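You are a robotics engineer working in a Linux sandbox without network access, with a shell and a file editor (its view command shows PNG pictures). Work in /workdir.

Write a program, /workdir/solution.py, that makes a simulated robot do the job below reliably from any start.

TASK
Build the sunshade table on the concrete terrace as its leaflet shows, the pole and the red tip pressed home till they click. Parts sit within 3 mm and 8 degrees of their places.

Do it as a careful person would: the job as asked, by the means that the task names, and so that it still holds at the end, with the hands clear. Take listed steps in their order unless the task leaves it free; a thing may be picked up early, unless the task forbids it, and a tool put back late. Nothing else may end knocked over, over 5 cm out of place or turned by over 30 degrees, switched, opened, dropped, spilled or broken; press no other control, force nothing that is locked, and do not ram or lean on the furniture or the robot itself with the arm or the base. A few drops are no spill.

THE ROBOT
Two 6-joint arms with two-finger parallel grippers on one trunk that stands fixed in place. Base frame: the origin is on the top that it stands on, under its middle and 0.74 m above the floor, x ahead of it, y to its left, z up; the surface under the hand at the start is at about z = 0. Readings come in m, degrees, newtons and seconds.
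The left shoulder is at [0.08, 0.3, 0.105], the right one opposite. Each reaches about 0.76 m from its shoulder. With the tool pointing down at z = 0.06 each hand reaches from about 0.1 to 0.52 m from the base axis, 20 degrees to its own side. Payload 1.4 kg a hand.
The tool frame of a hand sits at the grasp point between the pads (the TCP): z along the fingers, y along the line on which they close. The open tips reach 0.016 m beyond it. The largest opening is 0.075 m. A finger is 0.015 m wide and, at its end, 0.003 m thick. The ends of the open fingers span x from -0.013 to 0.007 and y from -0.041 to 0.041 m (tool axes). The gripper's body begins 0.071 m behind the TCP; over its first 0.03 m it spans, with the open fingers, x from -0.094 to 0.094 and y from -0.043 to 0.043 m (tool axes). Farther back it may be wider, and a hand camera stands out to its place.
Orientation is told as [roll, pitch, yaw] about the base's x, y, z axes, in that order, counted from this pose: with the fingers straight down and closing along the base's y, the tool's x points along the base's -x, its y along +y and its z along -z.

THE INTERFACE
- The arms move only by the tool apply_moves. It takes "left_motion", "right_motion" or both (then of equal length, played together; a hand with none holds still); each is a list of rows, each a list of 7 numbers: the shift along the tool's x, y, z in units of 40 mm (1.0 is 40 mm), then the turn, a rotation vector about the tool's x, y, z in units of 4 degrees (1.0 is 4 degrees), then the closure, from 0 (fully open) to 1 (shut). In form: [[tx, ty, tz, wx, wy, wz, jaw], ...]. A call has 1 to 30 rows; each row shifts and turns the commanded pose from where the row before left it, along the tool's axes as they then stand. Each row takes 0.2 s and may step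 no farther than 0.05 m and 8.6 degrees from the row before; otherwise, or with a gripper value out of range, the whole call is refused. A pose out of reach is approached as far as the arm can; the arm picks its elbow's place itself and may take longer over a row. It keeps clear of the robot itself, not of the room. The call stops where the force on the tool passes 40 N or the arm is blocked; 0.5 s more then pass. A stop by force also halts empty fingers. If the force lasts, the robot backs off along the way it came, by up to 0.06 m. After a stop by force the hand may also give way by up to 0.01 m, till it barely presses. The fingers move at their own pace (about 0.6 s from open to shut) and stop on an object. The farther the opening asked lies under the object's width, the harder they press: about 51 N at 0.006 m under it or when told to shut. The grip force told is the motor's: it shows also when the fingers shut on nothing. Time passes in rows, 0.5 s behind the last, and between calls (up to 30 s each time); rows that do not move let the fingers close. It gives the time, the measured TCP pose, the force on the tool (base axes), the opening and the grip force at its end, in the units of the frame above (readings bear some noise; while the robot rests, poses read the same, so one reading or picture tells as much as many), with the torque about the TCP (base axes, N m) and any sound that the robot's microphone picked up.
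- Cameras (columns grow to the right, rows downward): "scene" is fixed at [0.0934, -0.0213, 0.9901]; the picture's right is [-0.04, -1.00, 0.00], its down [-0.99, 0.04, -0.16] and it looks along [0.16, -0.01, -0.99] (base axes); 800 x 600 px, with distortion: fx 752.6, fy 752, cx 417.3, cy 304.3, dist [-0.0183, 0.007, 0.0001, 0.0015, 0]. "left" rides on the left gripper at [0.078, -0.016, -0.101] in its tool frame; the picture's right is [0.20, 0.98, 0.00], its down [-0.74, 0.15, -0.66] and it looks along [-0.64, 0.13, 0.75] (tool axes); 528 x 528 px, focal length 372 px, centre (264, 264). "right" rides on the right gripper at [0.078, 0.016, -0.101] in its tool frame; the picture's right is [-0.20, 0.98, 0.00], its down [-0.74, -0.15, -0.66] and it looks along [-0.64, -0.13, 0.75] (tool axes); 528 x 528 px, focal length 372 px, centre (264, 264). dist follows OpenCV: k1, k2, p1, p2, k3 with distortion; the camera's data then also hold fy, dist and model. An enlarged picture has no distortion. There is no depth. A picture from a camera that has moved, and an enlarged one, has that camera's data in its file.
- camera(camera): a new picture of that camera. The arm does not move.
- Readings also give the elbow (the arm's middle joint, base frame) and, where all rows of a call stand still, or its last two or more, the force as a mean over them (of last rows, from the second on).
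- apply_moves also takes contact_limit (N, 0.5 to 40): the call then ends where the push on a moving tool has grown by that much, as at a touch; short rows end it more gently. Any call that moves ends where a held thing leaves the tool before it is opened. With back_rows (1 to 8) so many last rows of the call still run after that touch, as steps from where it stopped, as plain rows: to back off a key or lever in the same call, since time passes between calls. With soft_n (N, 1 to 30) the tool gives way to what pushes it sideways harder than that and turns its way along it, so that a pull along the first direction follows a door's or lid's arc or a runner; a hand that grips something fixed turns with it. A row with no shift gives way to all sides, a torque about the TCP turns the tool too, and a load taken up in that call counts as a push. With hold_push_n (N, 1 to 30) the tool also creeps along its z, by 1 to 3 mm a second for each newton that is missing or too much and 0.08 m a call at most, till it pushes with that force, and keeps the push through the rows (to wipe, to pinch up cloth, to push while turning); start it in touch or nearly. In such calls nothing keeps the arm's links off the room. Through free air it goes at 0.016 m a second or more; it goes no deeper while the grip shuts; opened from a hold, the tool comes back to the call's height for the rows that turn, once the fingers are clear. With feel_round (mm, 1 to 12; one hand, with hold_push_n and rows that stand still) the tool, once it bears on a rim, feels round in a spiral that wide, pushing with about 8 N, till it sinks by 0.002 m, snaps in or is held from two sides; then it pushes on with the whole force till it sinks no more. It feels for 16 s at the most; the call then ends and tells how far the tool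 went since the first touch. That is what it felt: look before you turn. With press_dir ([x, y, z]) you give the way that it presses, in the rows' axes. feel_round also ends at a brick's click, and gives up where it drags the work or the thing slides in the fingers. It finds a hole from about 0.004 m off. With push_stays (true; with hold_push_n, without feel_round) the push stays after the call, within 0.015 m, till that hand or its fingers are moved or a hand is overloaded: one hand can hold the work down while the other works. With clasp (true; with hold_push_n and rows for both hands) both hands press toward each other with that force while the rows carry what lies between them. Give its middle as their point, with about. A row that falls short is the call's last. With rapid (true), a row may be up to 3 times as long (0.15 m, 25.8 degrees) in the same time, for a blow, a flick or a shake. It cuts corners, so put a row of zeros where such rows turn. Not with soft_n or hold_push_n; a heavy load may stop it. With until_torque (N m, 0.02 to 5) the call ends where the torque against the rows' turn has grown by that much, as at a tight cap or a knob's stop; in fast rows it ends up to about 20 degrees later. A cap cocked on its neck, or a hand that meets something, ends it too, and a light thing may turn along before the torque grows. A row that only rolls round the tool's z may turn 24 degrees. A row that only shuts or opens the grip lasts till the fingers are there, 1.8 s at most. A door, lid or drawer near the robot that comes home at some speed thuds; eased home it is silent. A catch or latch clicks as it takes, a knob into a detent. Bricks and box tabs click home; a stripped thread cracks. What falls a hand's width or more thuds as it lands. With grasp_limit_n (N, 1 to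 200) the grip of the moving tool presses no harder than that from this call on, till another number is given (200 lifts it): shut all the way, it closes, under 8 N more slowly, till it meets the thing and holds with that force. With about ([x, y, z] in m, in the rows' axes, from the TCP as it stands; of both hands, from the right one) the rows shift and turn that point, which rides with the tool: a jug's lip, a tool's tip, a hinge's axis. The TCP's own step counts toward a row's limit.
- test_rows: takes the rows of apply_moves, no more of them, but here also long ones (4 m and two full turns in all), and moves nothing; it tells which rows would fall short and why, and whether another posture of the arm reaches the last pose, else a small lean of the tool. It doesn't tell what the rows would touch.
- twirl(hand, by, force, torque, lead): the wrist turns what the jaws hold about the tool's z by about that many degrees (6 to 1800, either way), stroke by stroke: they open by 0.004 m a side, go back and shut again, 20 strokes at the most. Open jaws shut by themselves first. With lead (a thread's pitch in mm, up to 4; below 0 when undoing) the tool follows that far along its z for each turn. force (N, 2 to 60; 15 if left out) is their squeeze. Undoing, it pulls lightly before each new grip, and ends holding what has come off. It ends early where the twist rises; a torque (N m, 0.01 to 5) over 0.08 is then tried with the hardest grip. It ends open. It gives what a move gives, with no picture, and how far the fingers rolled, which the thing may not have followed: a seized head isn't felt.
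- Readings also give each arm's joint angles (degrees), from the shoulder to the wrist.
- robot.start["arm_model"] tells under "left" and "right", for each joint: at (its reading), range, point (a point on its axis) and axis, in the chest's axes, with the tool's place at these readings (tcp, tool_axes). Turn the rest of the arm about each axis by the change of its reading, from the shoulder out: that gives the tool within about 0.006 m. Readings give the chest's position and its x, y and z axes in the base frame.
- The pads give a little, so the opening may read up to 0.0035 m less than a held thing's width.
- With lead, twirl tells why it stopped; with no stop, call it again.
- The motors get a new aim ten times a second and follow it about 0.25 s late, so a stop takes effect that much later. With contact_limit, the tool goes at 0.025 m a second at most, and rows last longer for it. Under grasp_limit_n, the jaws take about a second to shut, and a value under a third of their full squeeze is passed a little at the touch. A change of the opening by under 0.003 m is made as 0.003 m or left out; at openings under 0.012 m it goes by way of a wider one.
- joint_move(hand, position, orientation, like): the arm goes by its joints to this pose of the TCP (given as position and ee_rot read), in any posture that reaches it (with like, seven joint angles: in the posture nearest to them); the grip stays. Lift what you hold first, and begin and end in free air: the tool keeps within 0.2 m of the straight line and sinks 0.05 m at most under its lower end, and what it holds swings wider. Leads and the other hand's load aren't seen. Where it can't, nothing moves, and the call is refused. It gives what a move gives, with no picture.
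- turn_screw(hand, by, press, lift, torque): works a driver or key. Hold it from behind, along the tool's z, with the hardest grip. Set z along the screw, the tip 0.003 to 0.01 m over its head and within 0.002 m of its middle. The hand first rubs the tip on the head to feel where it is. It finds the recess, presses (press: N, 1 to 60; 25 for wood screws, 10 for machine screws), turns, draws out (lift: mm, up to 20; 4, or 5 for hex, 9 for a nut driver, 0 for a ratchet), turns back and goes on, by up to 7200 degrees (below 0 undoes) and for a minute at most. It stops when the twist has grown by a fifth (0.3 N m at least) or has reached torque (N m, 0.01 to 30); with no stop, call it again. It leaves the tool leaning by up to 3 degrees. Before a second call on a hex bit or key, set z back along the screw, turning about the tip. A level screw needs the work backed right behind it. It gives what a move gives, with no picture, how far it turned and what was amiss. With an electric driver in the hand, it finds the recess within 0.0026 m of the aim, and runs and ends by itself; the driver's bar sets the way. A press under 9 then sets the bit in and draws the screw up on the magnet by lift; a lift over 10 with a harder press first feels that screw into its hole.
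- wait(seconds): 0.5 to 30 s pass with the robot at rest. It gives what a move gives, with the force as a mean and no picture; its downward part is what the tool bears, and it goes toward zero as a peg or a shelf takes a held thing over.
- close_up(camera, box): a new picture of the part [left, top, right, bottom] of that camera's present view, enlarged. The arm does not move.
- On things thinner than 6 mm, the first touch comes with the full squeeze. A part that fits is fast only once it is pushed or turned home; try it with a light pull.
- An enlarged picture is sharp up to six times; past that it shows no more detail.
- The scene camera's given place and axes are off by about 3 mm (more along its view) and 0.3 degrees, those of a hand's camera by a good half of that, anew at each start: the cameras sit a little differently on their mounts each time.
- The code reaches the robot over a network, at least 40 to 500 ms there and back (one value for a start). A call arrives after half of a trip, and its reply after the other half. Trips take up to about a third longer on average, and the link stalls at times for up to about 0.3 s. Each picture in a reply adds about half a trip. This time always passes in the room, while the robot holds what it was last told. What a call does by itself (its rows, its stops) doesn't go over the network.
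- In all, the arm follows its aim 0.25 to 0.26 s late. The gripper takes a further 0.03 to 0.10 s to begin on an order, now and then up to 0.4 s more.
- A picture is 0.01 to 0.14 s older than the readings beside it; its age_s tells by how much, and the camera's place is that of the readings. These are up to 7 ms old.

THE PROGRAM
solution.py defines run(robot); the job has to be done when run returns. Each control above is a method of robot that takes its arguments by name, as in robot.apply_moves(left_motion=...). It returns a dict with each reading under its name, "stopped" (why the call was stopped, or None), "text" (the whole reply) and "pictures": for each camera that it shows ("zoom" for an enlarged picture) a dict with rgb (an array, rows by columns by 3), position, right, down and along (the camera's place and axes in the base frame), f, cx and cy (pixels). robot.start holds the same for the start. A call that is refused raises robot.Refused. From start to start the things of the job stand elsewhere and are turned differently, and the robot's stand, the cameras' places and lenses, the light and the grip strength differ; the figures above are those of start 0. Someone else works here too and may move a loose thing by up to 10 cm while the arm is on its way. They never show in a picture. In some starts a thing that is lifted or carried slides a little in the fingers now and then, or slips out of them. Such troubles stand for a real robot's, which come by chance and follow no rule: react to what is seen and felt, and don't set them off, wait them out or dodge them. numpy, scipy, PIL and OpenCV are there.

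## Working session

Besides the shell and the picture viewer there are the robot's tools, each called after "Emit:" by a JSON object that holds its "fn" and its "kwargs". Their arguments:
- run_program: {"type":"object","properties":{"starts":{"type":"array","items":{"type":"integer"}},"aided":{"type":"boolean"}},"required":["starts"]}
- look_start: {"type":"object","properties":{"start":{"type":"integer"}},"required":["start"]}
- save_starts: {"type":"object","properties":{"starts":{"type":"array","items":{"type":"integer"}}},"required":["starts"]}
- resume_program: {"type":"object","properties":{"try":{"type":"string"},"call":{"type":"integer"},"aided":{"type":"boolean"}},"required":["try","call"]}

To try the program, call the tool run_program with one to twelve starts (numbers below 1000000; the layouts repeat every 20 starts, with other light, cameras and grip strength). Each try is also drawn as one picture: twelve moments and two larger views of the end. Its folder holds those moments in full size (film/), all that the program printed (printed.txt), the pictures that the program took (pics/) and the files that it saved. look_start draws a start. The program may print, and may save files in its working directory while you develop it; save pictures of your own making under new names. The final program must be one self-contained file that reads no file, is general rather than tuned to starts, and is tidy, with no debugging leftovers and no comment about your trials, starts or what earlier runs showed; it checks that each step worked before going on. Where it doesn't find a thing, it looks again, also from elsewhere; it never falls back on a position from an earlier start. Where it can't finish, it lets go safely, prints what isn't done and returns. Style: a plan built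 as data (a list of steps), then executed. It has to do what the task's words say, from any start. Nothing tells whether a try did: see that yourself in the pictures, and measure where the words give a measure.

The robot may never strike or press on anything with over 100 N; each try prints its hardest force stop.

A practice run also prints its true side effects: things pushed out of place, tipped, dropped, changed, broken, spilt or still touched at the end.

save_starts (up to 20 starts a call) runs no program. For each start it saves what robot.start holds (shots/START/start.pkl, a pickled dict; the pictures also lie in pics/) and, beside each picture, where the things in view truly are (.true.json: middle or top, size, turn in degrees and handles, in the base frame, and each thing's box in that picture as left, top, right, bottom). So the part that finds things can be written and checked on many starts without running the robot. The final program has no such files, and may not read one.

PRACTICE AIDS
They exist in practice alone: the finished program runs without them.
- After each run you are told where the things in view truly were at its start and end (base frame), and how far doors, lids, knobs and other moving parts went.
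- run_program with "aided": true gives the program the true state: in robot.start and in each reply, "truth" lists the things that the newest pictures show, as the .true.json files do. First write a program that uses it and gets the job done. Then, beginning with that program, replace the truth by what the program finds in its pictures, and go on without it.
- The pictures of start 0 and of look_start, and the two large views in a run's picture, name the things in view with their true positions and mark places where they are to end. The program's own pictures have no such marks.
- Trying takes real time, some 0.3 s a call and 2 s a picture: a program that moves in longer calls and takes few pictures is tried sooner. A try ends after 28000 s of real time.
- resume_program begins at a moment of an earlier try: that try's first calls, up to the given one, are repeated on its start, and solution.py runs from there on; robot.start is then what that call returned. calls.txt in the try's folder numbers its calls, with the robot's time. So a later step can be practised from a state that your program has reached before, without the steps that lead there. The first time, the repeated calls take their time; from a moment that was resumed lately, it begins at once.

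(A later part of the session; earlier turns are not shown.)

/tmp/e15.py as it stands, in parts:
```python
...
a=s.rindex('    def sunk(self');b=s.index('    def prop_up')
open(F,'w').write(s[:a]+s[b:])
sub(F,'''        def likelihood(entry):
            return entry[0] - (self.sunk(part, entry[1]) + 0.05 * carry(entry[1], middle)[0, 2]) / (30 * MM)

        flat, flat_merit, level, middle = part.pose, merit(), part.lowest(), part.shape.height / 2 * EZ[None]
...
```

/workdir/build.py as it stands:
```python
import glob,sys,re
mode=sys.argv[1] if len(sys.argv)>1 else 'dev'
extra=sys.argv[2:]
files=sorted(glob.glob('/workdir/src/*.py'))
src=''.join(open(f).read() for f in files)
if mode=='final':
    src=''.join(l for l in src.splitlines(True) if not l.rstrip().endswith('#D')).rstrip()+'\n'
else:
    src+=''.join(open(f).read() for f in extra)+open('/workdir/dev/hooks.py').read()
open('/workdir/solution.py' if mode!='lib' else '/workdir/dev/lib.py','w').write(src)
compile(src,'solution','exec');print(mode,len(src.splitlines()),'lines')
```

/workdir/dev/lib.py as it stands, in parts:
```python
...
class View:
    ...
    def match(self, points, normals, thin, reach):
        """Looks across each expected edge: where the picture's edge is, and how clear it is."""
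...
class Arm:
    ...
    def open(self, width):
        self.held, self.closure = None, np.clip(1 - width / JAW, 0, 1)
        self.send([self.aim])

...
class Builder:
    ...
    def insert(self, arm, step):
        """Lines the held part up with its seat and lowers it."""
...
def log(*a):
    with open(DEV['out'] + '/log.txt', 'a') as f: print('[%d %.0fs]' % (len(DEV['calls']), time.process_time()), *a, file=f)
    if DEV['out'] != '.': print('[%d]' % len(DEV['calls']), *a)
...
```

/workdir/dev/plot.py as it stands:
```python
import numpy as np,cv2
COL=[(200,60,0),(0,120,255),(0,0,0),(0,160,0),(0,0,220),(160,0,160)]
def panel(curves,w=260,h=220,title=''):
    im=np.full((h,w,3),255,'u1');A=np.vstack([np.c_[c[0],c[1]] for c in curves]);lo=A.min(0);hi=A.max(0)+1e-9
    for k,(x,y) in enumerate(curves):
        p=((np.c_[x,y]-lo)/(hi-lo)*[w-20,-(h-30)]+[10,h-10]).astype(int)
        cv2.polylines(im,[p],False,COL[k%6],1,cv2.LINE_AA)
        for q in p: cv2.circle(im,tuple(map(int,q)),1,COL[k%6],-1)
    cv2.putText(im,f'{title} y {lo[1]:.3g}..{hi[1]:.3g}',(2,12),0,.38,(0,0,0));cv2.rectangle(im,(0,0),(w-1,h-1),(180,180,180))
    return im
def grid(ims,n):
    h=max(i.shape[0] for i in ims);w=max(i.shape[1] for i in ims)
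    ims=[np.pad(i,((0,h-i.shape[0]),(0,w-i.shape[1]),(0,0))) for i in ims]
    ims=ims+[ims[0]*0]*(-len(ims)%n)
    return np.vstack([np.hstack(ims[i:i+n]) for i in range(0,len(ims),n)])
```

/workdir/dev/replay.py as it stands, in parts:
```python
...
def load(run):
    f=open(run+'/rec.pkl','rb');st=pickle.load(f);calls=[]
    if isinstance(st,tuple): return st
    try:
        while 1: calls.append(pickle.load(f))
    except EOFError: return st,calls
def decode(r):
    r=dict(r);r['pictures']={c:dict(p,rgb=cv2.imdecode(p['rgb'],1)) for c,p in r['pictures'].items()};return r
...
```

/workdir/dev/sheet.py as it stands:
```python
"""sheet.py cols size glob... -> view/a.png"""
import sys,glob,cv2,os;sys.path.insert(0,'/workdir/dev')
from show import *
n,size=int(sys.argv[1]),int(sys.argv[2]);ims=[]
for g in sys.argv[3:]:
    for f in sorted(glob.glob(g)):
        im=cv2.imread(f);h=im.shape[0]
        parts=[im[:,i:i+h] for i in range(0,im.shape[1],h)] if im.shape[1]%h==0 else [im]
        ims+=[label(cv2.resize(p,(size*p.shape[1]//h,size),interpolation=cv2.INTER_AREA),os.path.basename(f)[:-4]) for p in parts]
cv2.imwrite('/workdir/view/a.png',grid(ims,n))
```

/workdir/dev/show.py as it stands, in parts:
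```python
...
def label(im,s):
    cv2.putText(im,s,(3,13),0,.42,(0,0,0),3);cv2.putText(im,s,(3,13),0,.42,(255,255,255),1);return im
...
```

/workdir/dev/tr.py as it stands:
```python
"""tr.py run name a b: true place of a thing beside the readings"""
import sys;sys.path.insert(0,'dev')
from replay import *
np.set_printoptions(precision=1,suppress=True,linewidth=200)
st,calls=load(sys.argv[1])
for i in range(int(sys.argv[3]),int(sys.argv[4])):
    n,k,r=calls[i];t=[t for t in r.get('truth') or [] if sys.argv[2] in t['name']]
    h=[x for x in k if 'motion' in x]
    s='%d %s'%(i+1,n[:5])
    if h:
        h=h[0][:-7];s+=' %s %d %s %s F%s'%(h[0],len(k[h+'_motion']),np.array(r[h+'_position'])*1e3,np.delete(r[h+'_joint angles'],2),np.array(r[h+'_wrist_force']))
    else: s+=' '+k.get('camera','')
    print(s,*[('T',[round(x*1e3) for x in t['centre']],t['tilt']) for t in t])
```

Emit:
{"fn": "run_program", "kwargs": {"starts": [0,6,15,17,18,3], "aided": true}}

```text
start 0: the program ran to its end; ended at 2257 s after 768 calls; force stops 0; side effects: none; picture: runs/022_start0/film.png
truly, at the start (base frame, m): toy stool middle [0.247, -0.026, 0.025], turned -84.0 degrees; toy stool middle [0.327, -0.31, 0.013], turned -153.0 degrees; short paper sleeve middle [0.241, 0.05, 0.021], turned 106.0 degrees; round table top middle [0.38, 0.17, 0.015], turned -90.0 degrees; long paper sleeve middle [0.256, 0.115, 0.031], turned 121.0 degrees; large canopy middle [0.38, -0.147, 0.027], turned -90.0 degrees; small canopy middle [0.241, -0.289, 0.018], turned 42.0 degrees; bamboo pole middle [0.385, 0.262, 0.084], turned 90.0 degrees; sunshade tip middle [0.241, 0.262, 0.013], turned 106.0 degrees; tower staircase middle [0.275, -0.5, 0.035], turned -90.0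 degrees; water chute middle [0.438, -0.567, 0.048], turned -90.0 degrees; wooden parts holder middle [0.41, -0.575, 0.044], turned -90.0 degrees; beaded lane line middle [0.375, -0.575, 0.023], turned -90.0 degrees; sunshade work board middle [0.34, 0.02, 0.012], turned -90.0 degrees; concrete terrace middle [0.33, 0.02, 0.015], turned -90.0 degrees; sunshade table leaflet middle [0.586, 0.017, 0.133], turned -92.0 degrees
truly, at the end (base frame, m): toy stool middle [0.33, 0.068, 0.029], turned -64.0 degrees; toy stool middle [0.33, -0.028, 0.029], turned 12.0 degrees; short paper sleeve middle [0.241, 0.05, 0.021], turned 106.0 degrees; round table top middle [0.38, 0.17, 0.015], turned -90.0 degrees; long paper sleeve middle [0.256, 0.115, 0.031], turned 121.0 degrees; large canopy middle [0.38, -0.147, 0.027], turned -90.0 degrees; small canopy middle [0.241, -0.289, 0.018], turned 42.0 degrees; bamboo pole middle [0.447, 0.597, 0.004], turned 67.0 degrees; sunshade tip middle [0.239, 0.262, 0.013], turned -171.0 degrees; tower staircase middle [0.275, -0.5, 0.035], turned -90.0 degrees; beaded lane line middle [0.375, -0.575, 0.023], turned -90.0 degrees; water chute middle [0.438, -0.567, 0.048], turned -90.0 degrees; wooden parts holder middle [0.41, -0.575, 0.044], turned -90.0 degrees
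stool into the left well: let go on purpose
pole into the terrace: let go on purpose
pole into the terrace: the bamboo pole is nowhere to be seen
pole into the terrace: the bamboo pole is nowhere to be seen
pole into the terrace: the bamboo pole is nowhere to be seen
pole into the terrace: the bamboo pole is nowhere to be seen
pole into the terrace: the bamboo pole is nowhere to be seen
pole into the terrace: the bamboo pole is nowhere to be seen
pole into the terrace: the bamboo pole is nowhere to be seen
Not done: pole into the terrace; short sleeve onto the pole; table top onto the pole; long sleeve onto the pole; large canopy onto the pole; small canopy onto the pole; red tip onto the pole

start 6: the program ran to its end; ended at 2263 s after 821 calls; force stops 0; side effects: none; picture: runs/022_start6/film.png
truly, at the start (base frame, m): toy stool middle [0.144, -0.211, 0.025], turned 110.0 degrees; toy stool middle [0.133, -0.058, 0.025], turned 87.0 degrees; short paper sleeve middle [0.229, 0.295, 0.021], turned 46.0 degrees; round table top middle [0.28, 0.17, 0.015], turned -90.0 degrees; long paper sleeve middle [0.111, 0.052, 0.025], turned 21.0 degrees; large canopy middle [0.28, -0.147, 0.027], turned -90.0 degrees; small canopy middle [0.225, -0.277, 0.02], turned 161.0 degrees; bamboo pole middle [0.285, 0.262, 0.084], turned 90.0 degrees; sunshade tip middle [0.37, 0.287, 0.007], turned 107.0 degrees; sunshade table leaflet middle [0.514, 0.062, 0.133], turned -91.0 degrees; sunshade work board middle [0.24, 0.02, 0.012], turned -90.0 degrees; concrete terrace middle [0.23, 0.02, 0.015], turned -90.0 degrees
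truly, at the end (base frame, m): toy stool middle [0.23, 0.069, 0.029], turned 70.0 degrees; toy stool middle [0.231, -0.025, 0.035], turned -9.0 degrees; short paper sleeve middle [0.229, 0.295, 0.021], turned 46.0 degrees; round table top middle [0.28, 0.17, 0.015], turned -90.0 degrees; long paper sleeve middle [0.111, 0.052, 0.025], turned 21.0 degrees; large canopy middle [0.28, -0.147, 0.027], turned -90.0 degrees; small canopy middle [0.225, -0.276, 0.02], turned 161.0 degrees; bamboo pole middle [0.376, 0.282, 0.016], turned 111.0 degrees; sunshade tip middle [0.386, 0.289, 0.007], turned 16.0 degrees; sunshade work board middle [0.24, 0.02, 0.012], turned -90.0 degrees; concrete terrace middle [0.23, 0.021, 0.015], turned -90.0 degrees
stool into the left well: let go on purpose
pole into the terrace: let go on purpose
pole into the terrace: the bamboo pole is nowhere to be seen
pole into the terrace: the bamboo pole is nowhere to be seen
pole into the terrace: the bamboo pole is nowhere to be seen
pole into the terrace: no grasp reaches the bamboo pole
pole into the terrace: the bamboo pole is nowhere to be seen
pole into the terrace: no grasp reaches the bamboo pole
pole into the terrace: the bamboo pole is nowhere to be seen
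Not done: pole into the terrace; short sleeve onto the pole; table top onto the pole; long sleeve onto the pole; large canopy onto the pole; small canopy onto the pole; red tip onto the pole

start 15: the program ran to its end; ended at 2155 s after 1352 calls; force stops 0; side effects: parasol tip is still touched; picture: runs/022_start15/film.png
truly, at the start (base frame, m): toy stool middle [0.226, -0.08, 0.025], turned 117.0 degrees; toy stool middle [0.192, 0.019, 0.013], turned 66.0 degrees; short paper sleeve middle [0.432, 0.265, 0.021], turned 28.0 degrees; round table top middle [0.38, 0.12, 0.015], turned -90.0 degrees; long paper sleeve middle [0.26, 0.264, 0.031], turned -29.0 degrees; large canopy middle [0.38, -0.197, 0.027], turned -90.0 degrees; small canopy middle [0.239, -0.322, 0.019], turned -82.0 degrees; bamboo pole middle [0.385, 0.212, 0.084], turned 90.0 degrees; sunshade tip middle [0.221, 0.162, 0.013], turned -57.0 degrees; concrete terrace middle [0.33, -0.03, 0.015], turned -90.0 degrees; tower staircase middle [0.275, -0.55, 0.035], turned -90.0 degrees; sunshade work board middle [0.34, -0.03, 0.012], turned -90.0 degrees; water chute middle [0.438, -0.617, 0.048], turned -90.0 degrees; sunshade table leaflet middle [0.61, 0.039, 0.133], turned -92.0 degrees; wooden parts holder middle [0.41, -0.625, 0.044], turned -90.0 degrees; beaded lane line middle [0.375, -0.625, 0.023], turned -90.0 degrees
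truly, at the end (base frame, m): toy stool middle [0.33, 0.017, 0.029], turned 147.0 degrees; toy stool middle [0.33, -0.078, 0.029], turned -170.0 degrees; round table top middle [0.33, -0.031, 0.058], turned -115.0 degrees; large canopy middle [0.33, -0.032, 0.109], turned -90.0 degrees; small canopy middle [0.331, -0.03, 0.132], turned 30.0 degrees; bamboo pole middle [0.33, -0.031, 0.084], turned -180.0 degrees; sunshade tip middle [0.297, -0.018, 0.221], turned -27.0 degrees; concrete terrace middle [0.33, -0.031, 0.015], turned -90.0 degrees; sunshade work board middle [0.34, -0.03, 0.012], turned -90.0 degrees; sunshade table leaflet middle [0.61, 0.039, 0.133], turned -92.0 degrees
stool into the left well: let go on purpose
pole into the terrace: let go on purpose
pole into the terrace: the fingers did not close on the bamboo pole
pole into the terrace: the fingers did not close on the bamboo pole
pole into the terrace: the bamboo pole is no longer where it was
short sleeve onto the pole: let go on purpose
table top onto the pole: let go on purpose
long sleeve onto the pole: let go on purpose
large canopy onto the pole: let go on purpose
large canopy onto the pole: the right arm was stopped: stopped in row 6 (right hand): the held thing left the tool; the commanded pose is now the measured one
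small canopy onto the pole: let go on purpose
red tip onto the pole: the left arm was stopped: stopped in row 24 (left hand): the held thing left the tool; the commanded pose is now the measured one
red tip onto the pole: let go on purpose
red tip onto the pole: the red tip sits badly in the fingers
red tip onto the pole: the right arm was stopped: stopped in row 7 (right hand): the held thing left the tool; the commanded pose is now the measured one
red tip onto the pole: the red tip and its seat are not seen from two sides
red tip onto the pole: no free way for the left arm
red tip onto the pole: no free way for the left arm
red tip onto the pole: no free way for the left arm
Not done: red tip onto the pole

start 17: the program ran to its end; ended at 2743 s after 952 calls; force stops 0; side effects: none; picture: runs/022_start17/film.png
truly, at the start (base frame, m): toy stool middle [0.133, 0.013, 0.013], turned -92.0 degrees; toy stool middle [0.18, -0.09, 0.025], turned 86.0 degrees; short paper sleeve middle [0.185, 0.09, 0.021], turned 74.0 degrees; round table top middle [0.33, 0.12, 0.015], turned -90.0 degrees; long paper sleeve middle [0.185, 0.16, 0.031], turned 149.0 degrees; large canopy middle [0.33, -0.197, 0.027], turned -90.0 degrees; bamboo pole middle [0.335, 0.212, 0.084], turned 90.0 degrees; sunshade tip middle [0.159, 0.24, 0.008], turned -162.0 degrees; concrete terrace middle [0.28, -0.03, 0.015], turned -90.0 degrees; sunshade work board middle [0.29, -0.03, 0.012], turned -90.0 degrees; sunshade table leaflet middle [0.541, 0.003, 0.133], turned -89.0 degrees; tower staircase middle [0.225, -0.55, 0.035], turned -90.0 degrees; water chute middle [0.388, -0.617, 0.048], turned -90.0 degrees; wooden parts holder middle [0.36, -0.625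, 0.044], turned -90.0 degrees; beaded lane line middle [0.325, -0.625, 0.023], turned -90.0 degrees
truly, at the end (base frame, m): toy stool middle [0.28, -0.078, 0.029], turned -24.0 degrees; toy stool middle [0.28, 0.018, 0.029], turned 169.0 degrees; short paper sleeve middle [0.185, 0.09, 0.021], turned 74.0 degrees; round table top middle [0.33, 0.12, 0.015], turned -90.0 degrees; long paper sleeve middle [0.185, 0.16, 0.031], turned 149.0 degrees; large canopy middle [0.33, -0.197, 0.027], turned -90.0 degrees; small canopy middle [0.157, -0.244, 0.018], turned -2.0 degrees; bamboo pole middle [0.318, 0.218, 0.098], turned 91.0 degrees; sunshade tip middle [0.159, 0.24, 0.008], turned -162.0 degrees
stool into the left well: the stool is no longer where it was
stool into the left well: let go on purpose
pole into the terrace: let go on purpose
pole into the terrace: the bamboo pole is nowhere to be seen
pole into the terrace: the bamboo pole is nowhere to be seen
pole into the terrace: the bamboo pole is nowhere to be seen
pole into the terrace: the bamboo pole is nowhere to be seen
pole into the terrace: the bamboo pole is nowhere to be seen
pole into the terrace: the bamboo pole is nowhere to be seen
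pole into the terrace: the bamboo pole is nowhere to be seen
Not done: pole into the terrace; short sleeve onto the pole; table top onto the pole; long sleeve onto the pole; large canopy onto the pole; small canopy onto the pole; red tip onto the pole

start 18: the program ran to its end; ended at 2033 s after 830 calls; force stops 0; side effects: none; picture: runs/022_start18/film.png
truly, at the start (base frame, m): toy stool middle [0.228, -0.204, 0.025], turned 116.0 degrees; toy stool middle [0.198, -0.101, 0.013], turned -93.0 degrees; short paper sleeve middle [0.325, 0.041, 0.021], turned 178.0 degrees; round table top middle [0.38, 0.07, 0.015], turned -90.0 degrees; long paper sleeve middle [0.258, 0.206, 0.031], turned 97.0 degrees; large canopy middle [0.38, -0.247, 0.027], turned -90.0 degrees; small canopy middle [0.221, -0.339, 0.02], turned 155.0 degrees; bamboo pole middle [0.385, 0.162, 0.084], turned 90.0 degrees; sunshade tip middle [0.335, 0.128, 0.013], turned -155.0 degrees; concrete terrace middle [0.33, -0.08, 0.015], turned -90.0 degrees; sunshade work board middle [0.34, -0.08, 0.012], turned -90.0 degrees; sunshade table leaflet middle [0.592, -0.049, 0.133], turned -87.0 degrees; water chute middle [0.438, -0.667, 0.048], turned -90.0 degrees; wooden parts holder middle [0.41, -0.675, 0.044], turned -90.0 degrees; beaded lane line middle [0.375, -0.675, 0.023], turned -90.0 degrees; slide tower middle [0.275, -0.68, 0.041], turned -90.0 degrees
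truly, at the end (base frame, m): toy stool middle [0.33, -0.032, 0.029], turned -135.0 degrees; toy stool middle [0.329, -0.128, 0.029], turned 43.0 degrees; short paper sleeve middle [0.325, 0.041, 0.021], turned 178.0 degrees; round table top middle [0.38, 0.07, 0.015], turned -90.0 degrees; long paper sleeve middle [0.258, 0.206, 0.031], turned 97.0 degrees; large canopy middle [0.38, -0.247, 0.027], turned -90.0 degrees; small canopy middle [0.221, -0.338, 0.02], turned 155.0 degrees; bamboo pole middle [0.373, 0.187, 0.08], turned 91.0 degrees; sunshade tip middle [0.335, 0.129, 0.013], turned -155.0 degrees; tower staircase middle [0.275, -0.6, 0.035], turned -90.0 degrees; slide tower middle [0.275, -0.68, 0.041], turned -90.0 degrees; beaded lane line middle [0.375, -0.675, 0.023], turned -90.0 degrees; wooden parts holder middle [0.41, -0.675, 0.044], turned -90.0 degrees; water chute middle [0.438, -0.667, 0.048], turned -90.0 degrees; striped lifebuoy middle [0.225, -0.745, 0.007], turned -90.0 degrees; concrete terrace middle [0.329, -0.08, 0.015], turned -91.0 degrees
stool into the left well: let go on purpose
stool into the right well: the stool has not found its way in
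pole into the terrace: let go on purpose
pole into the terrace: the bamboo pole is nowhere to be seen
pole into the terrace: the bamboo pole is nowhere to be seen
pole into the terrace: the bamboo pole is nowhere to be seen
pole into the terrace: the bamboo pole is nowhere to be seen
pole into the terrace: the bamboo pole is nowhere to be seen
pole into the terrace: the bamboo pole is nowhere to be seen
pole into the terrace: the bamboo pole is nowhere to be seen
Not done: pole into the terrace; short sleeve onto the pole; table top onto the pole; long sleeve onto the pole; large canopy onto the pole; small canopy onto the pole; red tip onto the pole

start 3: the program ran to its end; ended at 2450 s after 1568 calls; force stops 0; side effects: none; picture: runs/022_start3/film.png
truly, at the start (base frame, m): toy stool middle [0.188, 0.102, 0.013], turned 86.0 degrees; toy stool middle [0.226, -0.162, 0.025], turned -101.0 degrees; short paper sleeve middle [0.34, 0.264, 0.021], turned -101.0 degrees; round table top middle [0.38, 0.17, 0.015], turned -90.0 degrees; long paper sleeve middle [0.326, 0.187, 0.031], turned 100.0 degrees; large canopy middle [0.38, -0.147, 0.027], turned -90.0 degrees; small canopy middle [0.231, -0.277, 0.018], turned -127.0 degrees; bamboo pole middle [0.385, 0.262, 0.084], turned 88.0 degrees; sunshade tip middle [0.231, 0.142, 0.013], turned 108.0 degrees; tower staircase middle [0.275, -0.5, 0.035], turned -90.0 degrees; water chute middle [0.438, -0.567, 0.048], turned -90.0 degrees; wooden parts holder middle [0.41, -0.575, 0.044], turned -90.0 degrees; beaded lane line middle [0.375, -0.575, 0.023], turned -90.0 degrees; sunshade work board middle [0.34, 0.02, 0.012], turned -90.0 degrees; concrete terrace middle [0.33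, 0.02, 0.015], turned -90.0 degrees; slide tower middle [0.275, -0.58, 0.041], turned -90.0 degrees
truly, at the end (base frame, m): toy stool middle [0.331, -0.026, 0.029], turned -80.0 degrees; round table top middle [0.331, 0.021, 0.058], turned -139.0 degrees; long paper sleeve middle [0.331, 0.021, 0.087], turned 81.0 degrees; large canopy middle [0.332, 0.02, 0.109], turned -50.0 degrees; small canopy middle [0.33, 0.021, 0.132], turned -170.0 degrees; sunshade tip middle [0.331, 0.021, 0.158], turned 135.0 degrees; concrete terrace middle [0.331, 0.021, 0.015], turned -90.0 degrees; sunshade work board middle [0.34, 0.02, 0.012], turned -90.0 degrees
stool into the left well: let go on purpose
pole into the terrace: let go on purpose
pole into the terrace: the pole does not go back into its stand
short sleeve onto the pole: let go on purpose
table top onto the pole: let go on purpose
table top onto the pole: the round table top and its seat are not seen from two sides
long sleeve onto the pole: let go on purpose
large canopy onto the pole: let go on purpose
small canopy onto the pole: let go on purpose
red tip onto the pole: let go on purpose
red tip onto the pole: the red tip has not clicked
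red tip onto the pole: the red tip has not clicked
red tip onto the pole: the red tip has not clicked
red tip onto the pole: the red tip has not clicked
red tip onto the pole: the red tip has not clicked
red tip onto the pole: the red tip has not clicked
red tip onto the pole: the red tip has not clicked
Not done: red tip onto the pole
```

```bash
cd /workdir; grep -H "left the tool" runs/0[12]*/log.txt | grep TROUBLE | cut -c1-110; python3 - <<'EOF'
import sys;sys.path.insert(0,'dev')
from replay import *
from show import *
import re
ims=[]
for s in 0,6,15,17,18,3:
    run='runs/022_start%d'%s;st,c=load(run)
    i=[int(re.match(r'\[(\d+)',l)[1]) for l in open(run+'/log.txt') if 'DROP bamboo' in l][0]
    j=next(k for k in range(i,len(c)) if c[k][0]=='camera' and c[k][1]['camera']=='scene')
    t=[t for k in range(j,min(j+90,len(c))) for t in c[k][2].get('truth') or [] if 'pole' in t['name']][:1]
    print(s,i,j,t)
    im=decode(c[j][2])['pictures']['scene']['rgb'][...,::-1].copy()
    ims.append(label(cv2.resize(im,(640,480),interpolation=cv2.INTER_AREA),str(s)))
cv2.imwrite('view/a.png',grid(ims,3))
EOF
```

```text
runs/018_start8/log.txt:[680 145s] TROUBLE the right arm was stopped: stopped in row 5 (right hand): the held 
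runs/021_start15/log.txt:[450 125s] TROUBLE the left arm was stopped: stopped in row 13 (left hand): the held 
runs/021_start5/log.txt:[116 91s] TROUBLE the right arm was stopped: stopped in row 6 (right hand): the held t
runs/022_start15/log.txt:[966 248s] TROUBLE the right arm was stopped: stopped in row 6 (right hand): the held
runs/022_start15/log.txt:[1167 300s] TROUBLE the left arm was stopped: stopped in row 24 (left hand): the held
runs/022_start15/log.txt:[1250 338s] TROUBLE the right arm was stopped: stopped in row 7 (right hand): the hel
0 295 301 [{'name': 'bamboo pole', 'centre': [0.447, 0.597, 0.004], 'size': [0.008, 0.008, 0.147], 'yaw': 67.0, 'tilt': 90, 'foot_top_z': [-0.002, 0.01]}]
6 347 353 [{'name': 'bamboo pole', 'centre': [0.376, 0.282, 0.016], 'size': [0.008, 0.008, 0.147], 'yaw': 111.0, 'tilt': 85, 'foot_top_z': [0.005, 0.027]}]
15 319 325 [{'name': 'bamboo pole', 'centre': [0.5, 0.088, 0.004], 'size': [0.008, 0.008, 0.147], 'yaw': 169.0, 'tilt': 90, 'foot_top_z': [-0.002, 0.01]}]
17 399 405 [{'name': 'bamboo pole', 'centre': [0.318, 0.218, 0.098], 'size': [0.008, 0.008, 0.147], 'yaw': 91.0, 'tilt': 0, 'foot_top_z': [0.024, 0.171]}]
18 362 368 [{'name': 'bamboo pole', 'centre': [0.373, 0.187, 0.08], 'size': [0.008, 0.008, 0.147], 'yaw': 91.0, 'tilt': 0, 'foot_top_z': [0.006, 0.153]}]
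3 287 293 [{'name': 'bamboo pole', 'centre': [0.491, 0.248, 0.008], 'size': [0.008, 0.008, 0.147], 'yaw': 91.0, 'tilt': 93, 'foot_top_z': [-0.001, 0.017]}]
```

View /workdir/view/a.png

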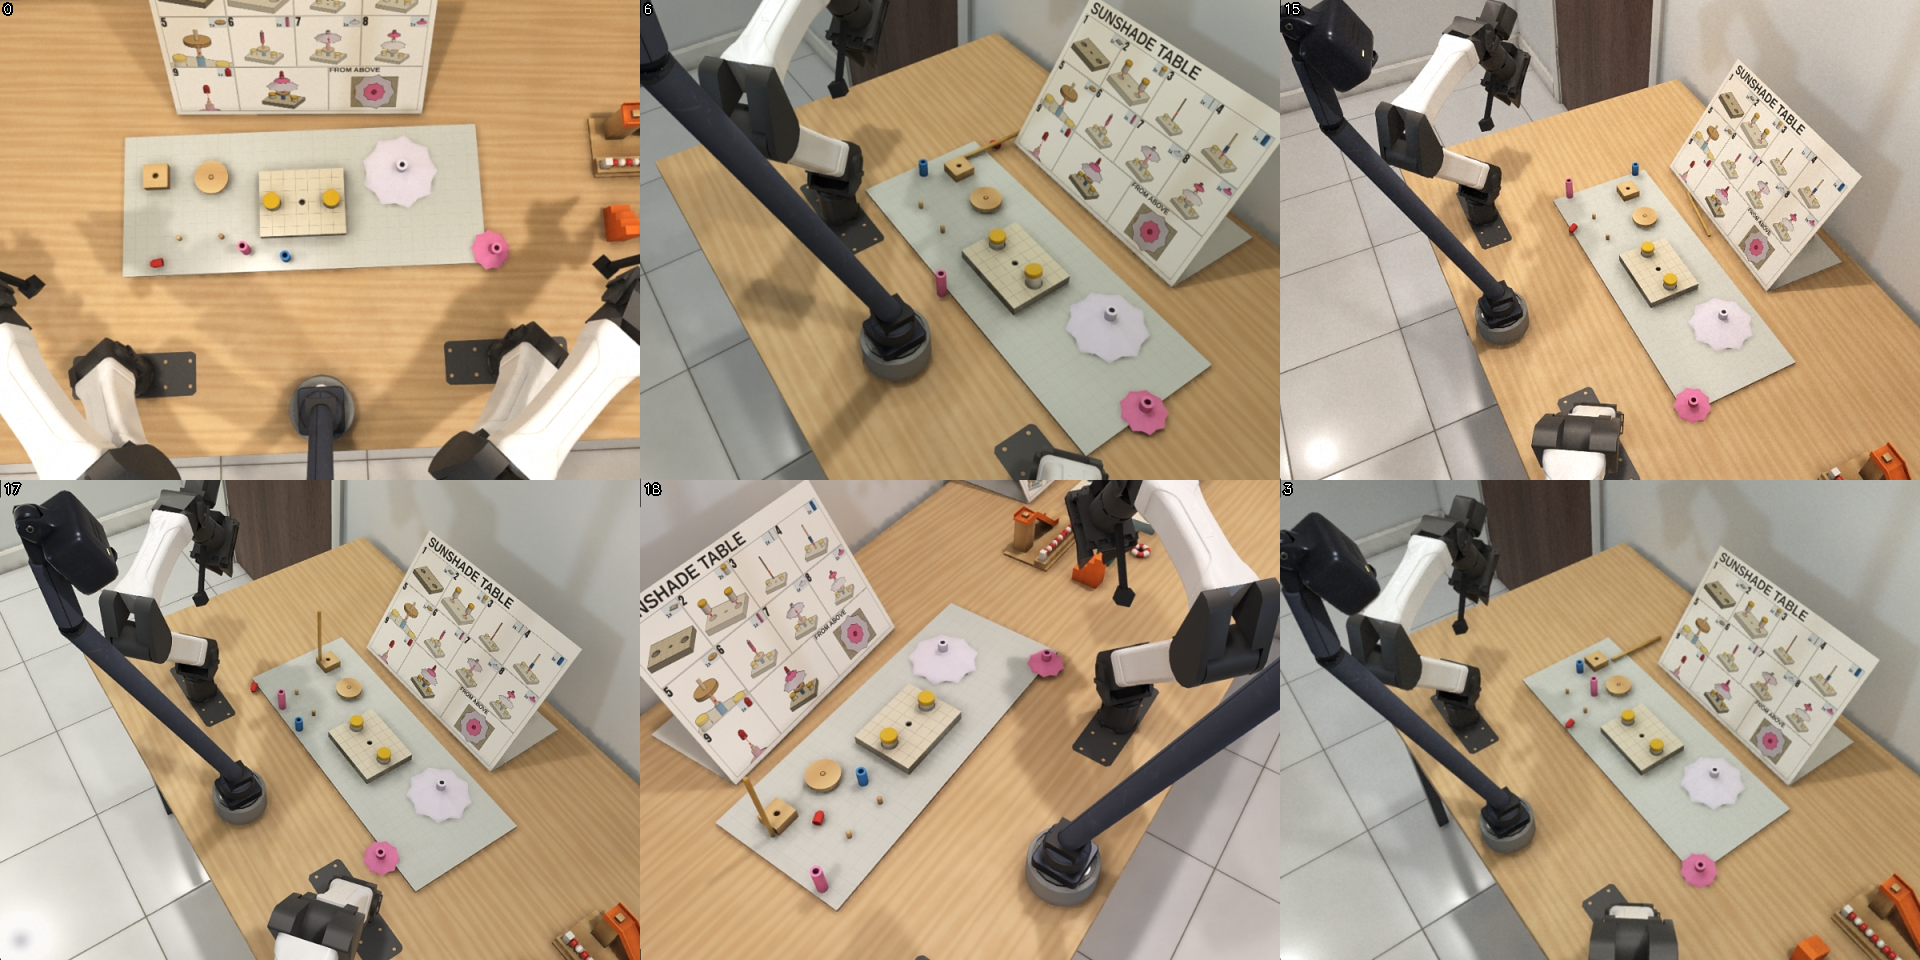

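```bash
cd /workdir; grep -v "scores\|terrace \[" runs/022_start3/log.txt | sed -n '/DROP red/,$p' | cut -c1-200 | head -70; echo; grep -v "scores\|terrace \[" runs/022_start6/log.txt | sed -n '/===== stool into the right/,/===== pole/p' | cut -c1-200
```

```text
[1199 291s] DROP red tip [336.4 202.   51.9]
[1201 291s] TROUBLE let go on purpose
[1204 292s] ===== red tip onto the pole
[1206 292s]   review large canopy [-0.2  0.7 -0.4] turn 0.0
[1206 292s]   support large canopy 0.99 0.93 122
[1207 293s]   review small canopy [-1.1  1.1 -1.1] turn 0.0
[1207 293s]   support small canopy 0.93 1.00 126
[1210 294s]   support red tip 0.85 0.81 82
[1210 294s]   at red tip [ 10.3 182.5  16.5] tilt 0.3 err [-0.9  0.5 -0.5] true tilt 0
[1210 296s] plan red tip left 4.3
[1213 297s]   relook [-0.4 -0.3 -0. ]
[1213 297s]   support red tip 0.89 0.86 80
[1227 297s]   gripped left width 13.3 of 14.0 left 0.5
[1236 297s]   support red tip 0.93 0.48 57
[1236 297s]   in hand [ 0.2 -0.3 -0.1] [-0.  0.  0.] width 13.3
[1239 298s]   support red tip 0.91 0.42 49
[1239 298s]   in hand [ 0.  0. -0.] [ 0.  0. -0.] width 13.3
[1243 300s]   line up [ 0.8  0.1 12. ] tilt [0.  0.9] drift [-0.1  0.4  0.3] ways [  99.4 -144.6] [[88, 89], [98, 90]]
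[1256 300s]   entered, left 0.8
[1258 300s]   measured [-0.5 -0.9  3.9] tilt [1.6 0.5] turn -0.1
[1258 301s]   support red tip 0.85 0.84 31
[1270 301s]   lowered, left 0.8 drop -0 lever 33
[1279 304s]   measured [ 0.  -0.  -0.8] tilt [ 0.1 -0.2] turn 0.0
[1279 304s]   support red tip 0.77 0.66 57
[1285 308s]   relook [-0.1 -0.8  0.3]
[1285 308s]   support red tip 0.91 0.87 80
[1291 308s]   gripped left width 13.3 of 14.0 left -0.7
[1291 308s]   lever 48
[1315 308s] TROUBLE the red tip has not clicked
[1317 308s] ===== red tip onto the pole
[1319 313s]   measured [ 0.2  0.  -0.6] tilt [-0.2  0.4] turn 0.0
[1319 313s]   support red tip 0.88 0.82 76
[1324 318s]   relook [ 1.1  1.2 -0.2]
[1324 318s]   support red tip 0.84 0.91 78
[1334 318s]   gripped right width 13.3 of 14.0 left -0.2
[1334 318s]   lever 37
[1360 318s] TROUBLE the red tip has not clicked
[1362 318s] ===== red tip onto the pole
[1365 324s]   measured [-0.4  0.1 -0.5] tilt [-0.1  0.5] turn 0.0
[1365 324s]   support red tip 0.88 0.73 76
[1370 329s]   relook [ 0.7 -0.3  0.1]
[1370 329s]   support red tip 0.86 0.95 79
[1377 329s]   gripped left width 13.3 of 14.0 left 0.7
[1377 329s]   lever 36
[1402 329s] TROUBLE the red tip has not clicked
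[1404 329s] ===== red tip onto the pole
[1406 334s]   measured [ 0.5 -0.  -0.3] tilt [-0.1 -0. ] turn -0.0
[1406 334s]   support red tip 0.87 0.83 76
[1411 337s]   relook [0.5 0.1 0. ]
[1411 337s]   support red tip 0.90 0.88 79
[1416 337s]   gripped left width 13.3 of 14.0 left 0.1
[1416 337s]   lever 38
[1442 337s] TROUBLE the red tip has not clicked
[1444 337s] ===== red tip onto the pole
[1447 341s]   measured [ 0.   0.3 -0.3] tilt [0.  0.3] turn -0.0
[1447 341s]   support red tip 0.85 0.94 76
[1453 344s]   relook [0.5 0.  0.1]
[1453 344s]   support red tip 0.88 0.88 80
[1460 344s]   gripped left width 13.3 of 14.0 left 0.2
[1460 344s]   lever 39
[1484 344s] TROUBLE the red tip has not clicked
[1486 344s] ===== red tip onto the pole
[1488 349s]   measured [ 0.2 -0.1 -0.4] tilt [-0.2  0.1] turn 0.0
[1488 349s]   support red tip 0.82 0.88 77
[1492 354s]   relook [0.7 0.3 0.1]
[1492 354s]   support red tip 0.88 0.95 79
[1502 355s]   gripped left width 13.3 of 14.0 left 0.5
[1502 355s]   lever 38
[1528 355s] TROUBLE the red tip has not clicked
[1530 355s] ===== red tip onto the pole

[197 72s] ===== stool into the right well
[203 75s] plan stool None inf
[203 76s]   via [ 308.1 -334.1   11.8] [0.6 0.8 0.1] right 16.0, onward 8.1
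[203 77s]   via [ 337.3 -313.7   11.8] [-0.9 -0.3  0.1] right 15.4, onward 9.1
[203 78s]   via [ 331.9 -305.9   11.8] [-0.6 -0.8  0.1] right 13.9, onward 7.9
[207 85s]   relook [-0.4  0.7  0.3]
[207 85s]   support stool 0.87 0.70 125
[212 85s]   gripped right width 27.0 of 28.0 left -0.0
[217 85s]   support stool 0.94 0.43 86
[217 85s]   in hand [-0.3  1.1 -0.4] [-0.   0.2  0.1] width 27.0
[220 87s]   support stool 0.91 0.71 84
[220 87s]   in hand [ 0.3  0.2 -0.4] [-0.   0.   0.1] width 27.0
[256 90s] gone stool 0.08 0.57 139
[257 92s]   support stool 0.89 0.72 139
[257 92s]   at stool [  93.8 -334.7   13.4] tilt 83.9 err [-0.4  0.2  0.4] true tilt 86
[257 93s] plan stool right 2.7
[262 99s]   propped 0.75 for 0.75 tilt 85.6
[262 99s]   relook [ 1.  -1.7 -0. ]
[262 99s]   support stool 0.75 0.83 118
[270 99s]   gripped right width 26.7 of 28.0 left -1.4
[277 100s]   support stool 0.82 0.84 112
[277 100s]   in hand [-0.   0.8  0.8] [-1.3 -0.1  1.7] width 26.7
[282 104s]   support stool 0.92 0.85 112
[282 104s]   in hand [-0.2 -0.1  0.1] [ 0.1 -0.  -0.2] width 26.7
[285 107s]   line up [-1.2 -1.6 11.2] tilt [-0.2  0.5] drift [-0.5 -2.  -0.4] ways [-116.9  134.6] [[82, 98], [78, 98]]
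[301 107s]   entered, left 2.6
[303 107s]   measured [-0.4  0.7  9.8] tilt [-0.3  0.1] turn 0.1
[303 107s]   support stool 0.78 0.74 58
[311 107s]   wriggled from 8.7 to [-0.5 -3.  -4.3]
[316 107s]   lowered, left 0.7 drop 0 lever 166
[327 110s]   measured [-0.   0.2  0.9] tilt [-0.1  0.5] turn 0.0
[327 110s]   support stool 0.48 0.74 89
[327 110s] ===== pole into the terrace
```

```bash
cd /workdir; python3 dev/tr.py runs/022_start3 tip 1256 1279 | cut -c1-170; grep "^\[12[56][0-9]\]" runs/022_start3/trace.txt | grep -v glide; python3 - <<'EOF'
import sys;sys.path.insert(0,'dev')
from replay import *
st,c=load('runs/022_start3')
for i in range(1258,1268): print(i+1,[l for l in c[i][2]['text'].splitlines() if not l.startswith(('left_','right_','chest'))],c[i][2].keys() if i==1258 else '')
EOF
python3 dev/tr.py runs/022_start6 stool 300 332 | cut -c1-190;  python3 dev/sheet.py 3 450 'runs/022_start6/snap/03[02]*measure*'
```

```text
1257 close right ('T', [330, 20, 162], 2)
1258 close right ('T', [330, 20, 162], 2)
1259 apply l 1 [327.   16.7 186.1] [ 42.4  16.6  72.   72.   70.  -42.6] F[ 1.3 -0.4  0.8] ('T', [330, 19, 162], 1)
1260 apply l 5 [327.4  18.1 183.1] [ 42.4  16.7  72.5  71.9  70.3 -42.9] F[-0.6 -1.2  0.3] ('T', [330, 20, 160], 2)
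1261 apply l 3 [327.1  18.  180.3] [ 42.4  16.8  72.9  71.6  70.3 -42.9] F[-1.  -0.5  4.4] ('T', [330, 20, 158], 2)
1262 apply l 3 [327.1  18.2 179.7] [ 42.4  16.9  73.   71.7  70.1 -43.1] F[-0.5 -0.8  6.7] ('T', [331, 20, 158], 2)
1263 apply l 3 [326.7  18.6 179.1] [ 42.4  16.9  73.2  71.7  70.1 -43.3] F[-1.2 -1.7 11.4] ('T', [331, 20, 158], 2)
1264 apply l 3 [326.2  18.9 178.2] [ 42.4  17.   73.2  71.9  70.1 -43.3] F[-2.7 -1.3 12.9] ('T', [331, 20, 158], 2)
1265 apply l 3 [326.1  19.  177.8] [ 42.4  17.1  73.   72.1  70.1 -43.4] F[-0.6 -1.6 15.3] ('T', [331, 20, 158], 2)
1266 apply l 3 [325.5  19.2 177.3] [ 42.4  17.3  72.9  72.3  70.1 -43.4] F[-1.1 -1.4 17.4] ('T', [331, 21, 158], 2)
1267 apply l 4 [325.6  19.2 177.3] [ 42.4  17.3  72.9  72.3  70.1 -43.4] F[-0.7 -1.5 18. ] ('T', [331, 21, 158], 2)
1268 apply l 3 [326.8  16.7 180.5] [ 42.4  17.2  72.5  71.9  69.7 -43.2] F[-0.3  1.1  3.4] ('T', [331, 20, 158], 2)
1269 apply l 4 [326.9  16.7 180.5] [ 42.4  17.2  72.5  71.9  69.7 -43.2] F[-0.1  0.4  3.9] ('T', [331, 20, 158], 2)
1270 apply l 1 [327.1  16.7 180.8] [ 42.3  17.2  72.4  72.   69.7 -43.2] F[-1.   0.2  3.4] ('T', [331, 20, 158], 2)
1271 apply l 4 [327.1  16.8 180.9] [ 42.3  17.2  72.4  72.   69.7 -43.2] F[-0.7  0.5  3.4] ('T', [331, 20, 158], 2)
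1272 apply l 1 [326.9  17.  181.3] [ 42.3  17.2  72.4  72.1  69.7 -43.2] F[ 0.4 -0.6  3.3] ('T', [331, 20, 158], 2)
1273 apply l 1 [323.4  20.2 176.4] [ 42.3  17.2  73.2  72.6  69.7 -43.1] F[ 0.1  1.2 -0.5] ('T', [331, 20, 158], 0)
1274 apply l 2 [320.9  22.3 188.5] [ 42.4  17.8  69.4  76.3  69.7 -43.1] F[-1.9  0.9 -0.7] ('T', [330, 20, 158], 4)
1275 apply l 1 [322.5  21.  188.4] [ 42.3  18.5  68.5  76.6  69.7 -43.1] F[-0.6  1.1 -0.8] ('T', [330, 20, 158], 4)
1276 apply l 2 [323.   20.9 202.9] [ 42.3  19.8  63.3  80.5  69.7 -43.1] F[-1.7  0.7 -0.8] ('T', [330, 20, 158], 4)
1277 apply l 1 [322.9  20.5 206.4] [ 42.3  20.2  61.9  81.5  69.7 -43. ] F[-1.6  0.9 -0.9] ('T', [330, 20, 158], 4)
1278 apply r 11 [235.8 -28.5 207. ] [ 68.1 -40.4 146.9  -0.8 123.4  54. ] F[ 0.8 -0.3  0.5] ('T', [330, 20, 158], 4)
1279 close right ('T', [330, 20, 158], 4)
[1260] press 6 [327.2  24.9 170.7] [-0.6 -1.2  0.3]
[1261] press 9 [327.5  25.4 168. ] [-1.  -0.5  4.4]
[1262] press 12 [326.9  25.1 167.4] [-0.5 -0.8  6.7]
[1263] press 15 [326.6  25.7 166.8] [-1.2 -1.7 11.4]
[1264] press 18 [326.1  26.  166. ] [-2.7 -1.3 12.9]
[1265] press 21 [326.   26.1 165.6] [-0.6 -1.6 15.3]
[1266] press 24 [325.7  26.6 165.2] [-1.1 -1.4 17.4]
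[1267] relax [-0.7 -1.5 18. ] [-1.7  0.3  0.1] [325.7  26.5 165.2]
[1269] relax [-0.1  0.4  3.9] [-0.1  0.   0. ] [327.1  23.9 168.1]
1259 ['t: 1951.9', "left joints allow a turn about the tool's z of: [70.0, -170.0]"] dict_keys(['stopped', 'text', 't', 'left_position', 'left_ee_rot', 'left_wrist_force', 'left_mean force', 'left_ft_torque', 'left_grip_width', 'left_grasp_force', 'left_joint angles', 'left_elbow', 'right_position', 'right_ee_rot', 'right_wrist_force', 'right_mean force', 'right_ft_torque', 'right_grip_width', 'right_grasp_force', 'right_joint angles', 'right_elbow', "left joints allow a turn about the tool's z of", 'chest position', 'chest axes', 'truth', 'pictures'])
1260 ['t: 1953.5', "left joints allow a turn about the tool's z of: [70.0, -170.0]"] 
1261 ['t: 1954.8', "left joints allow a turn about the tool's z of: [70.0, -170.0]"] 
1262 ['t: 1956.0', "left joints allow a turn about the tool's z of: [70.0, -170.0]"] 
1263 ['t: 1957.2', "left joints allow a turn about the tool's z of: [70.0, -170.0]"] 
1264 ['t: 1958.4', "left joints allow a turn about the tool's z of: [70.0, -170.0]"] 
1265 ['t: 1959.7', "left joints allow a turn about the tool's z of: [70.0, -170.0]"] 
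1266 ['t: 1960.9', "left joints allow a turn about the tool's z of: [70.0, -170.0]"] 
1267 ['t: 1962.3', "left joints allow a turn about the tool's z of: [70.0, -170.0]"] 
1268 ['t: 1963.5', "left joints allow a turn about the tool's z of: [70.0, -170.0]"] 
301 apply r 1 [235.6 -27.6  59.9] [ 53.3 -18.8 150.2  -4.3  78.5 -14.3] F[-0.6 -0.1  4.4] ('T', [230, 68, 29], 0) ('T', [230, -27, 40], 2)
302 close left ('T', [230, 68, 29], 0) ('T', [230, -27, 40], 2)
303 close left ('T', [230, 68, 29], 0) ('T', [230, -27, 40], 2)
304 apply r 1 [235.9 -26.3  59.7] [ 53.3 -18.7 150.5  -5.2  78.5 -14.2] F[-3.  -5.8  9.2] ('T', [230, 68, 29], 0) ('T', [231, -26, 41], 4)
305 apply r 4 [236.3 -25.4  59.8] [ 53.3 -18.6 150.5  -5.5  78.4 -14.2] F[-4.  -5.5  9.6] ('T', [230, 69, 29], 0) ('T', [231, -26, 41], 6)
306 apply r 1 [235.5 -24.6  58.6] [ 53.2 -18.1 150.5  -5.8  77.8 -14.1] F[0.7 1.6 1.6] ('T', [230, 69, 29], 0) ('T', [230, -26, 39], 10)
307 apply r 4 [235.7 -24.8  58.5] [ 53.2 -18.1 150.6  -5.8  77.9 -14.1] F[0.3 0.7 0. ] ('T', [230, 69, 29], 0) ('T', [230, -26, 39], 10)
308 apply r 1 [235.9 -25.1  57.6] [ 53.1 -18.1 150.7  -6.1  77.9 -14. ] F[1.3 2.  0.8] ('T', [230, 69, 29], 0) ('T', [231, -26, 39], 9)
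309 apply r 22 [234.7 -24.1  55.8] [ 53.3 -17.7 151.   -6.7  77.9 -13.8] F[1.8 0.8 1.2] ('T', [230, 68, 29], 0) ('T', [230, -25, 37], 9)
310 apply r 4 [235.  -24.4  55.7] [ 53.2 -17.7 151.   -6.7  77.9 -13.8] F[1.5 1.6 0.9] ('T', [230, 68, 29], 0) ('T', [230, -25, 37], 9)
311 apply r 1 [235.3 -24.4  55.3] [ 53.3 -17.6 151.   -6.9  78.  -13.8] F[0.3 0.3 1.5] ('T', [230, 68, 29], 0) ('T', [230, -25, 36], 9)
312 apply r 1 [235.8 -24.4  53.4] [ 53.2 -17.2 151.   -7.   78.  -13.8] F[-0.4 -2.3  4. ] ('T', [230, 68, 29], 0) ('T', [231, -25, 35], 10)
313 apply r 1 [235.  -24.   53.4] [ 53.4 -17.1 151.   -7.   78.1 -13.8] F[-0.2 -3.5  5.4] ('T', [230, 68, 29], 0) ('T', [231, -25, 35], 10)
314 apply r 1 [235.1 -24.   53.2] [ 53.4 -17.1 151.   -7.   78.1 -13.8] F[-4.5 -6.3  9.7] ('T', [230, 69, 29], 0) ('T', [231, -25, 35], 10)
315 apply r 1 [235.2 -24.1  52.6] [ 53.4 -17.  151.   -7.1  78.1 -13.8] F[-4.1 -9.  11.5] ('T', [230, 69, 29], 0) ('T', [231, -25, 35], 10)
316 apply r 1 [235.1 -23.9  51.8] [ 53.4 -16.7 151.   -7.2  78.1 -13.7] F[ -4.7 -10.   13.6] ('T', [230, 69, 29], 0) ('T', [231, -25, 35], 10)
317 apply r 4 [235.2 -23.7  52. ] [ 53.4 -16.7 151.   -7.3  78.1 -13.7] F[ -5.2 -10.3  12.8] ('T', [230, 69, 29], 0) ('T', [231, -25, 35], 10)
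318 apply r 2 [235.6 -22.9  53.6] [ 53.3 -17.  151.   -7.4  78.  -13.6] F[-2.1 -4.3  4.5] ('T', [230, 69, 29], 0) ('T', [231, -25, 35], 9)
319 apply r 4 [235.8 -23.   53.6] [ 53.3 -17.  151.   -7.4  78.  -13.7] F[-0.7 -2.8  3. ] ('T', [230, 69, 29], 0) ('T', [231, -25, 35], 9)
320 apply r 1 [236.3 -23.5  54. ] [ 53.2 -17.  151.   -7.4  78.1 -13.7] F[-0.8 -1.2  1.6] ('T', [230, 69, 29], 0) ('T', [231, -25, 35], 9)
321 apply r 1 [236.7 -23.7  53.9] [ 53.3 -17.  151.   -7.4  78.3 -13.7] F[ 0.  -0.1  0.1] ('T', [230, 69, 29], 0) ('T', [231, -25, 35], 9)
322 apply r 2 [236.1 -25.4  62.6] [ 53.3 -18.6 149.3  -3.6  78.5 -13.7] F[-0.3 -0.5 -0.4] ('T', [230, 69, 29], 0) ('T', [231, -25, 35], 9)
323 apply r 2 [237.7 -23.7  76.8] [ 53.2 -19.8 146.5   0.5  78.5 -13.7] F[ 0.9 -0.5 -0.3] ('T', [230, 69, 29], 0) ('T', [231, -25, 35], 9)
324 apply r 1 [237.9 -24.2  78.1] [ 53.1 -20.  146.1   1.1  78.5 -13.8] F[ 1.   1.1 -1. ] ('T', [230, 69, 29], 0) ('T', [231, -25, 35], 9)
325 apply r 11 [226.1 -61.6  91.7] [ 52.1 -24.7 139.4  26.6  72.6 -55.3] F[ 0.3 -0.6 -1.2] ('T', [230, 69, 29], 0) ('T', [231, -25, 35], 9)
326 close right ('T', [230, 69, 29], 0) ('T', [231, -25, 35], 9)
327 close right ('T', [230, 69, 29], 0) ('T', [231, -25, 35], 9)
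328 apply l 22 [196.3 414.2 196.2] [-40.3 -42.3 119.2  65.9  89.5  -0.3] F[-0.1  0.4  0.2] ('T', [230, 69, 29], 0) ('T', [231, -25, 35], 9)
329 apply r 30 [ 190.4 -617.5  217.1] [-67.8  -1.9  88.3  62.2  83.7 -23.6] F[-0.6  1.1 -0.7] ('T', [230, 69, 29], 0) ('T', [231, -25, 35], 9)
330 apply r 20 [-260.9 -573.8  112.4] [-139.5   29.2   69.8   65.5   90.    -0.4] F[ 0.   0.7 -0.6] ('T', [230, 69, 29], 0) ('T', [231, -25, 35], 9)
331 camer scene ('T', [230, 69, 29], 0) ('T', [231, -25, 35], 9)
332 close scene ('T', [230, 69, 29], 0) ('T', [231, -25, 35], 9)
```

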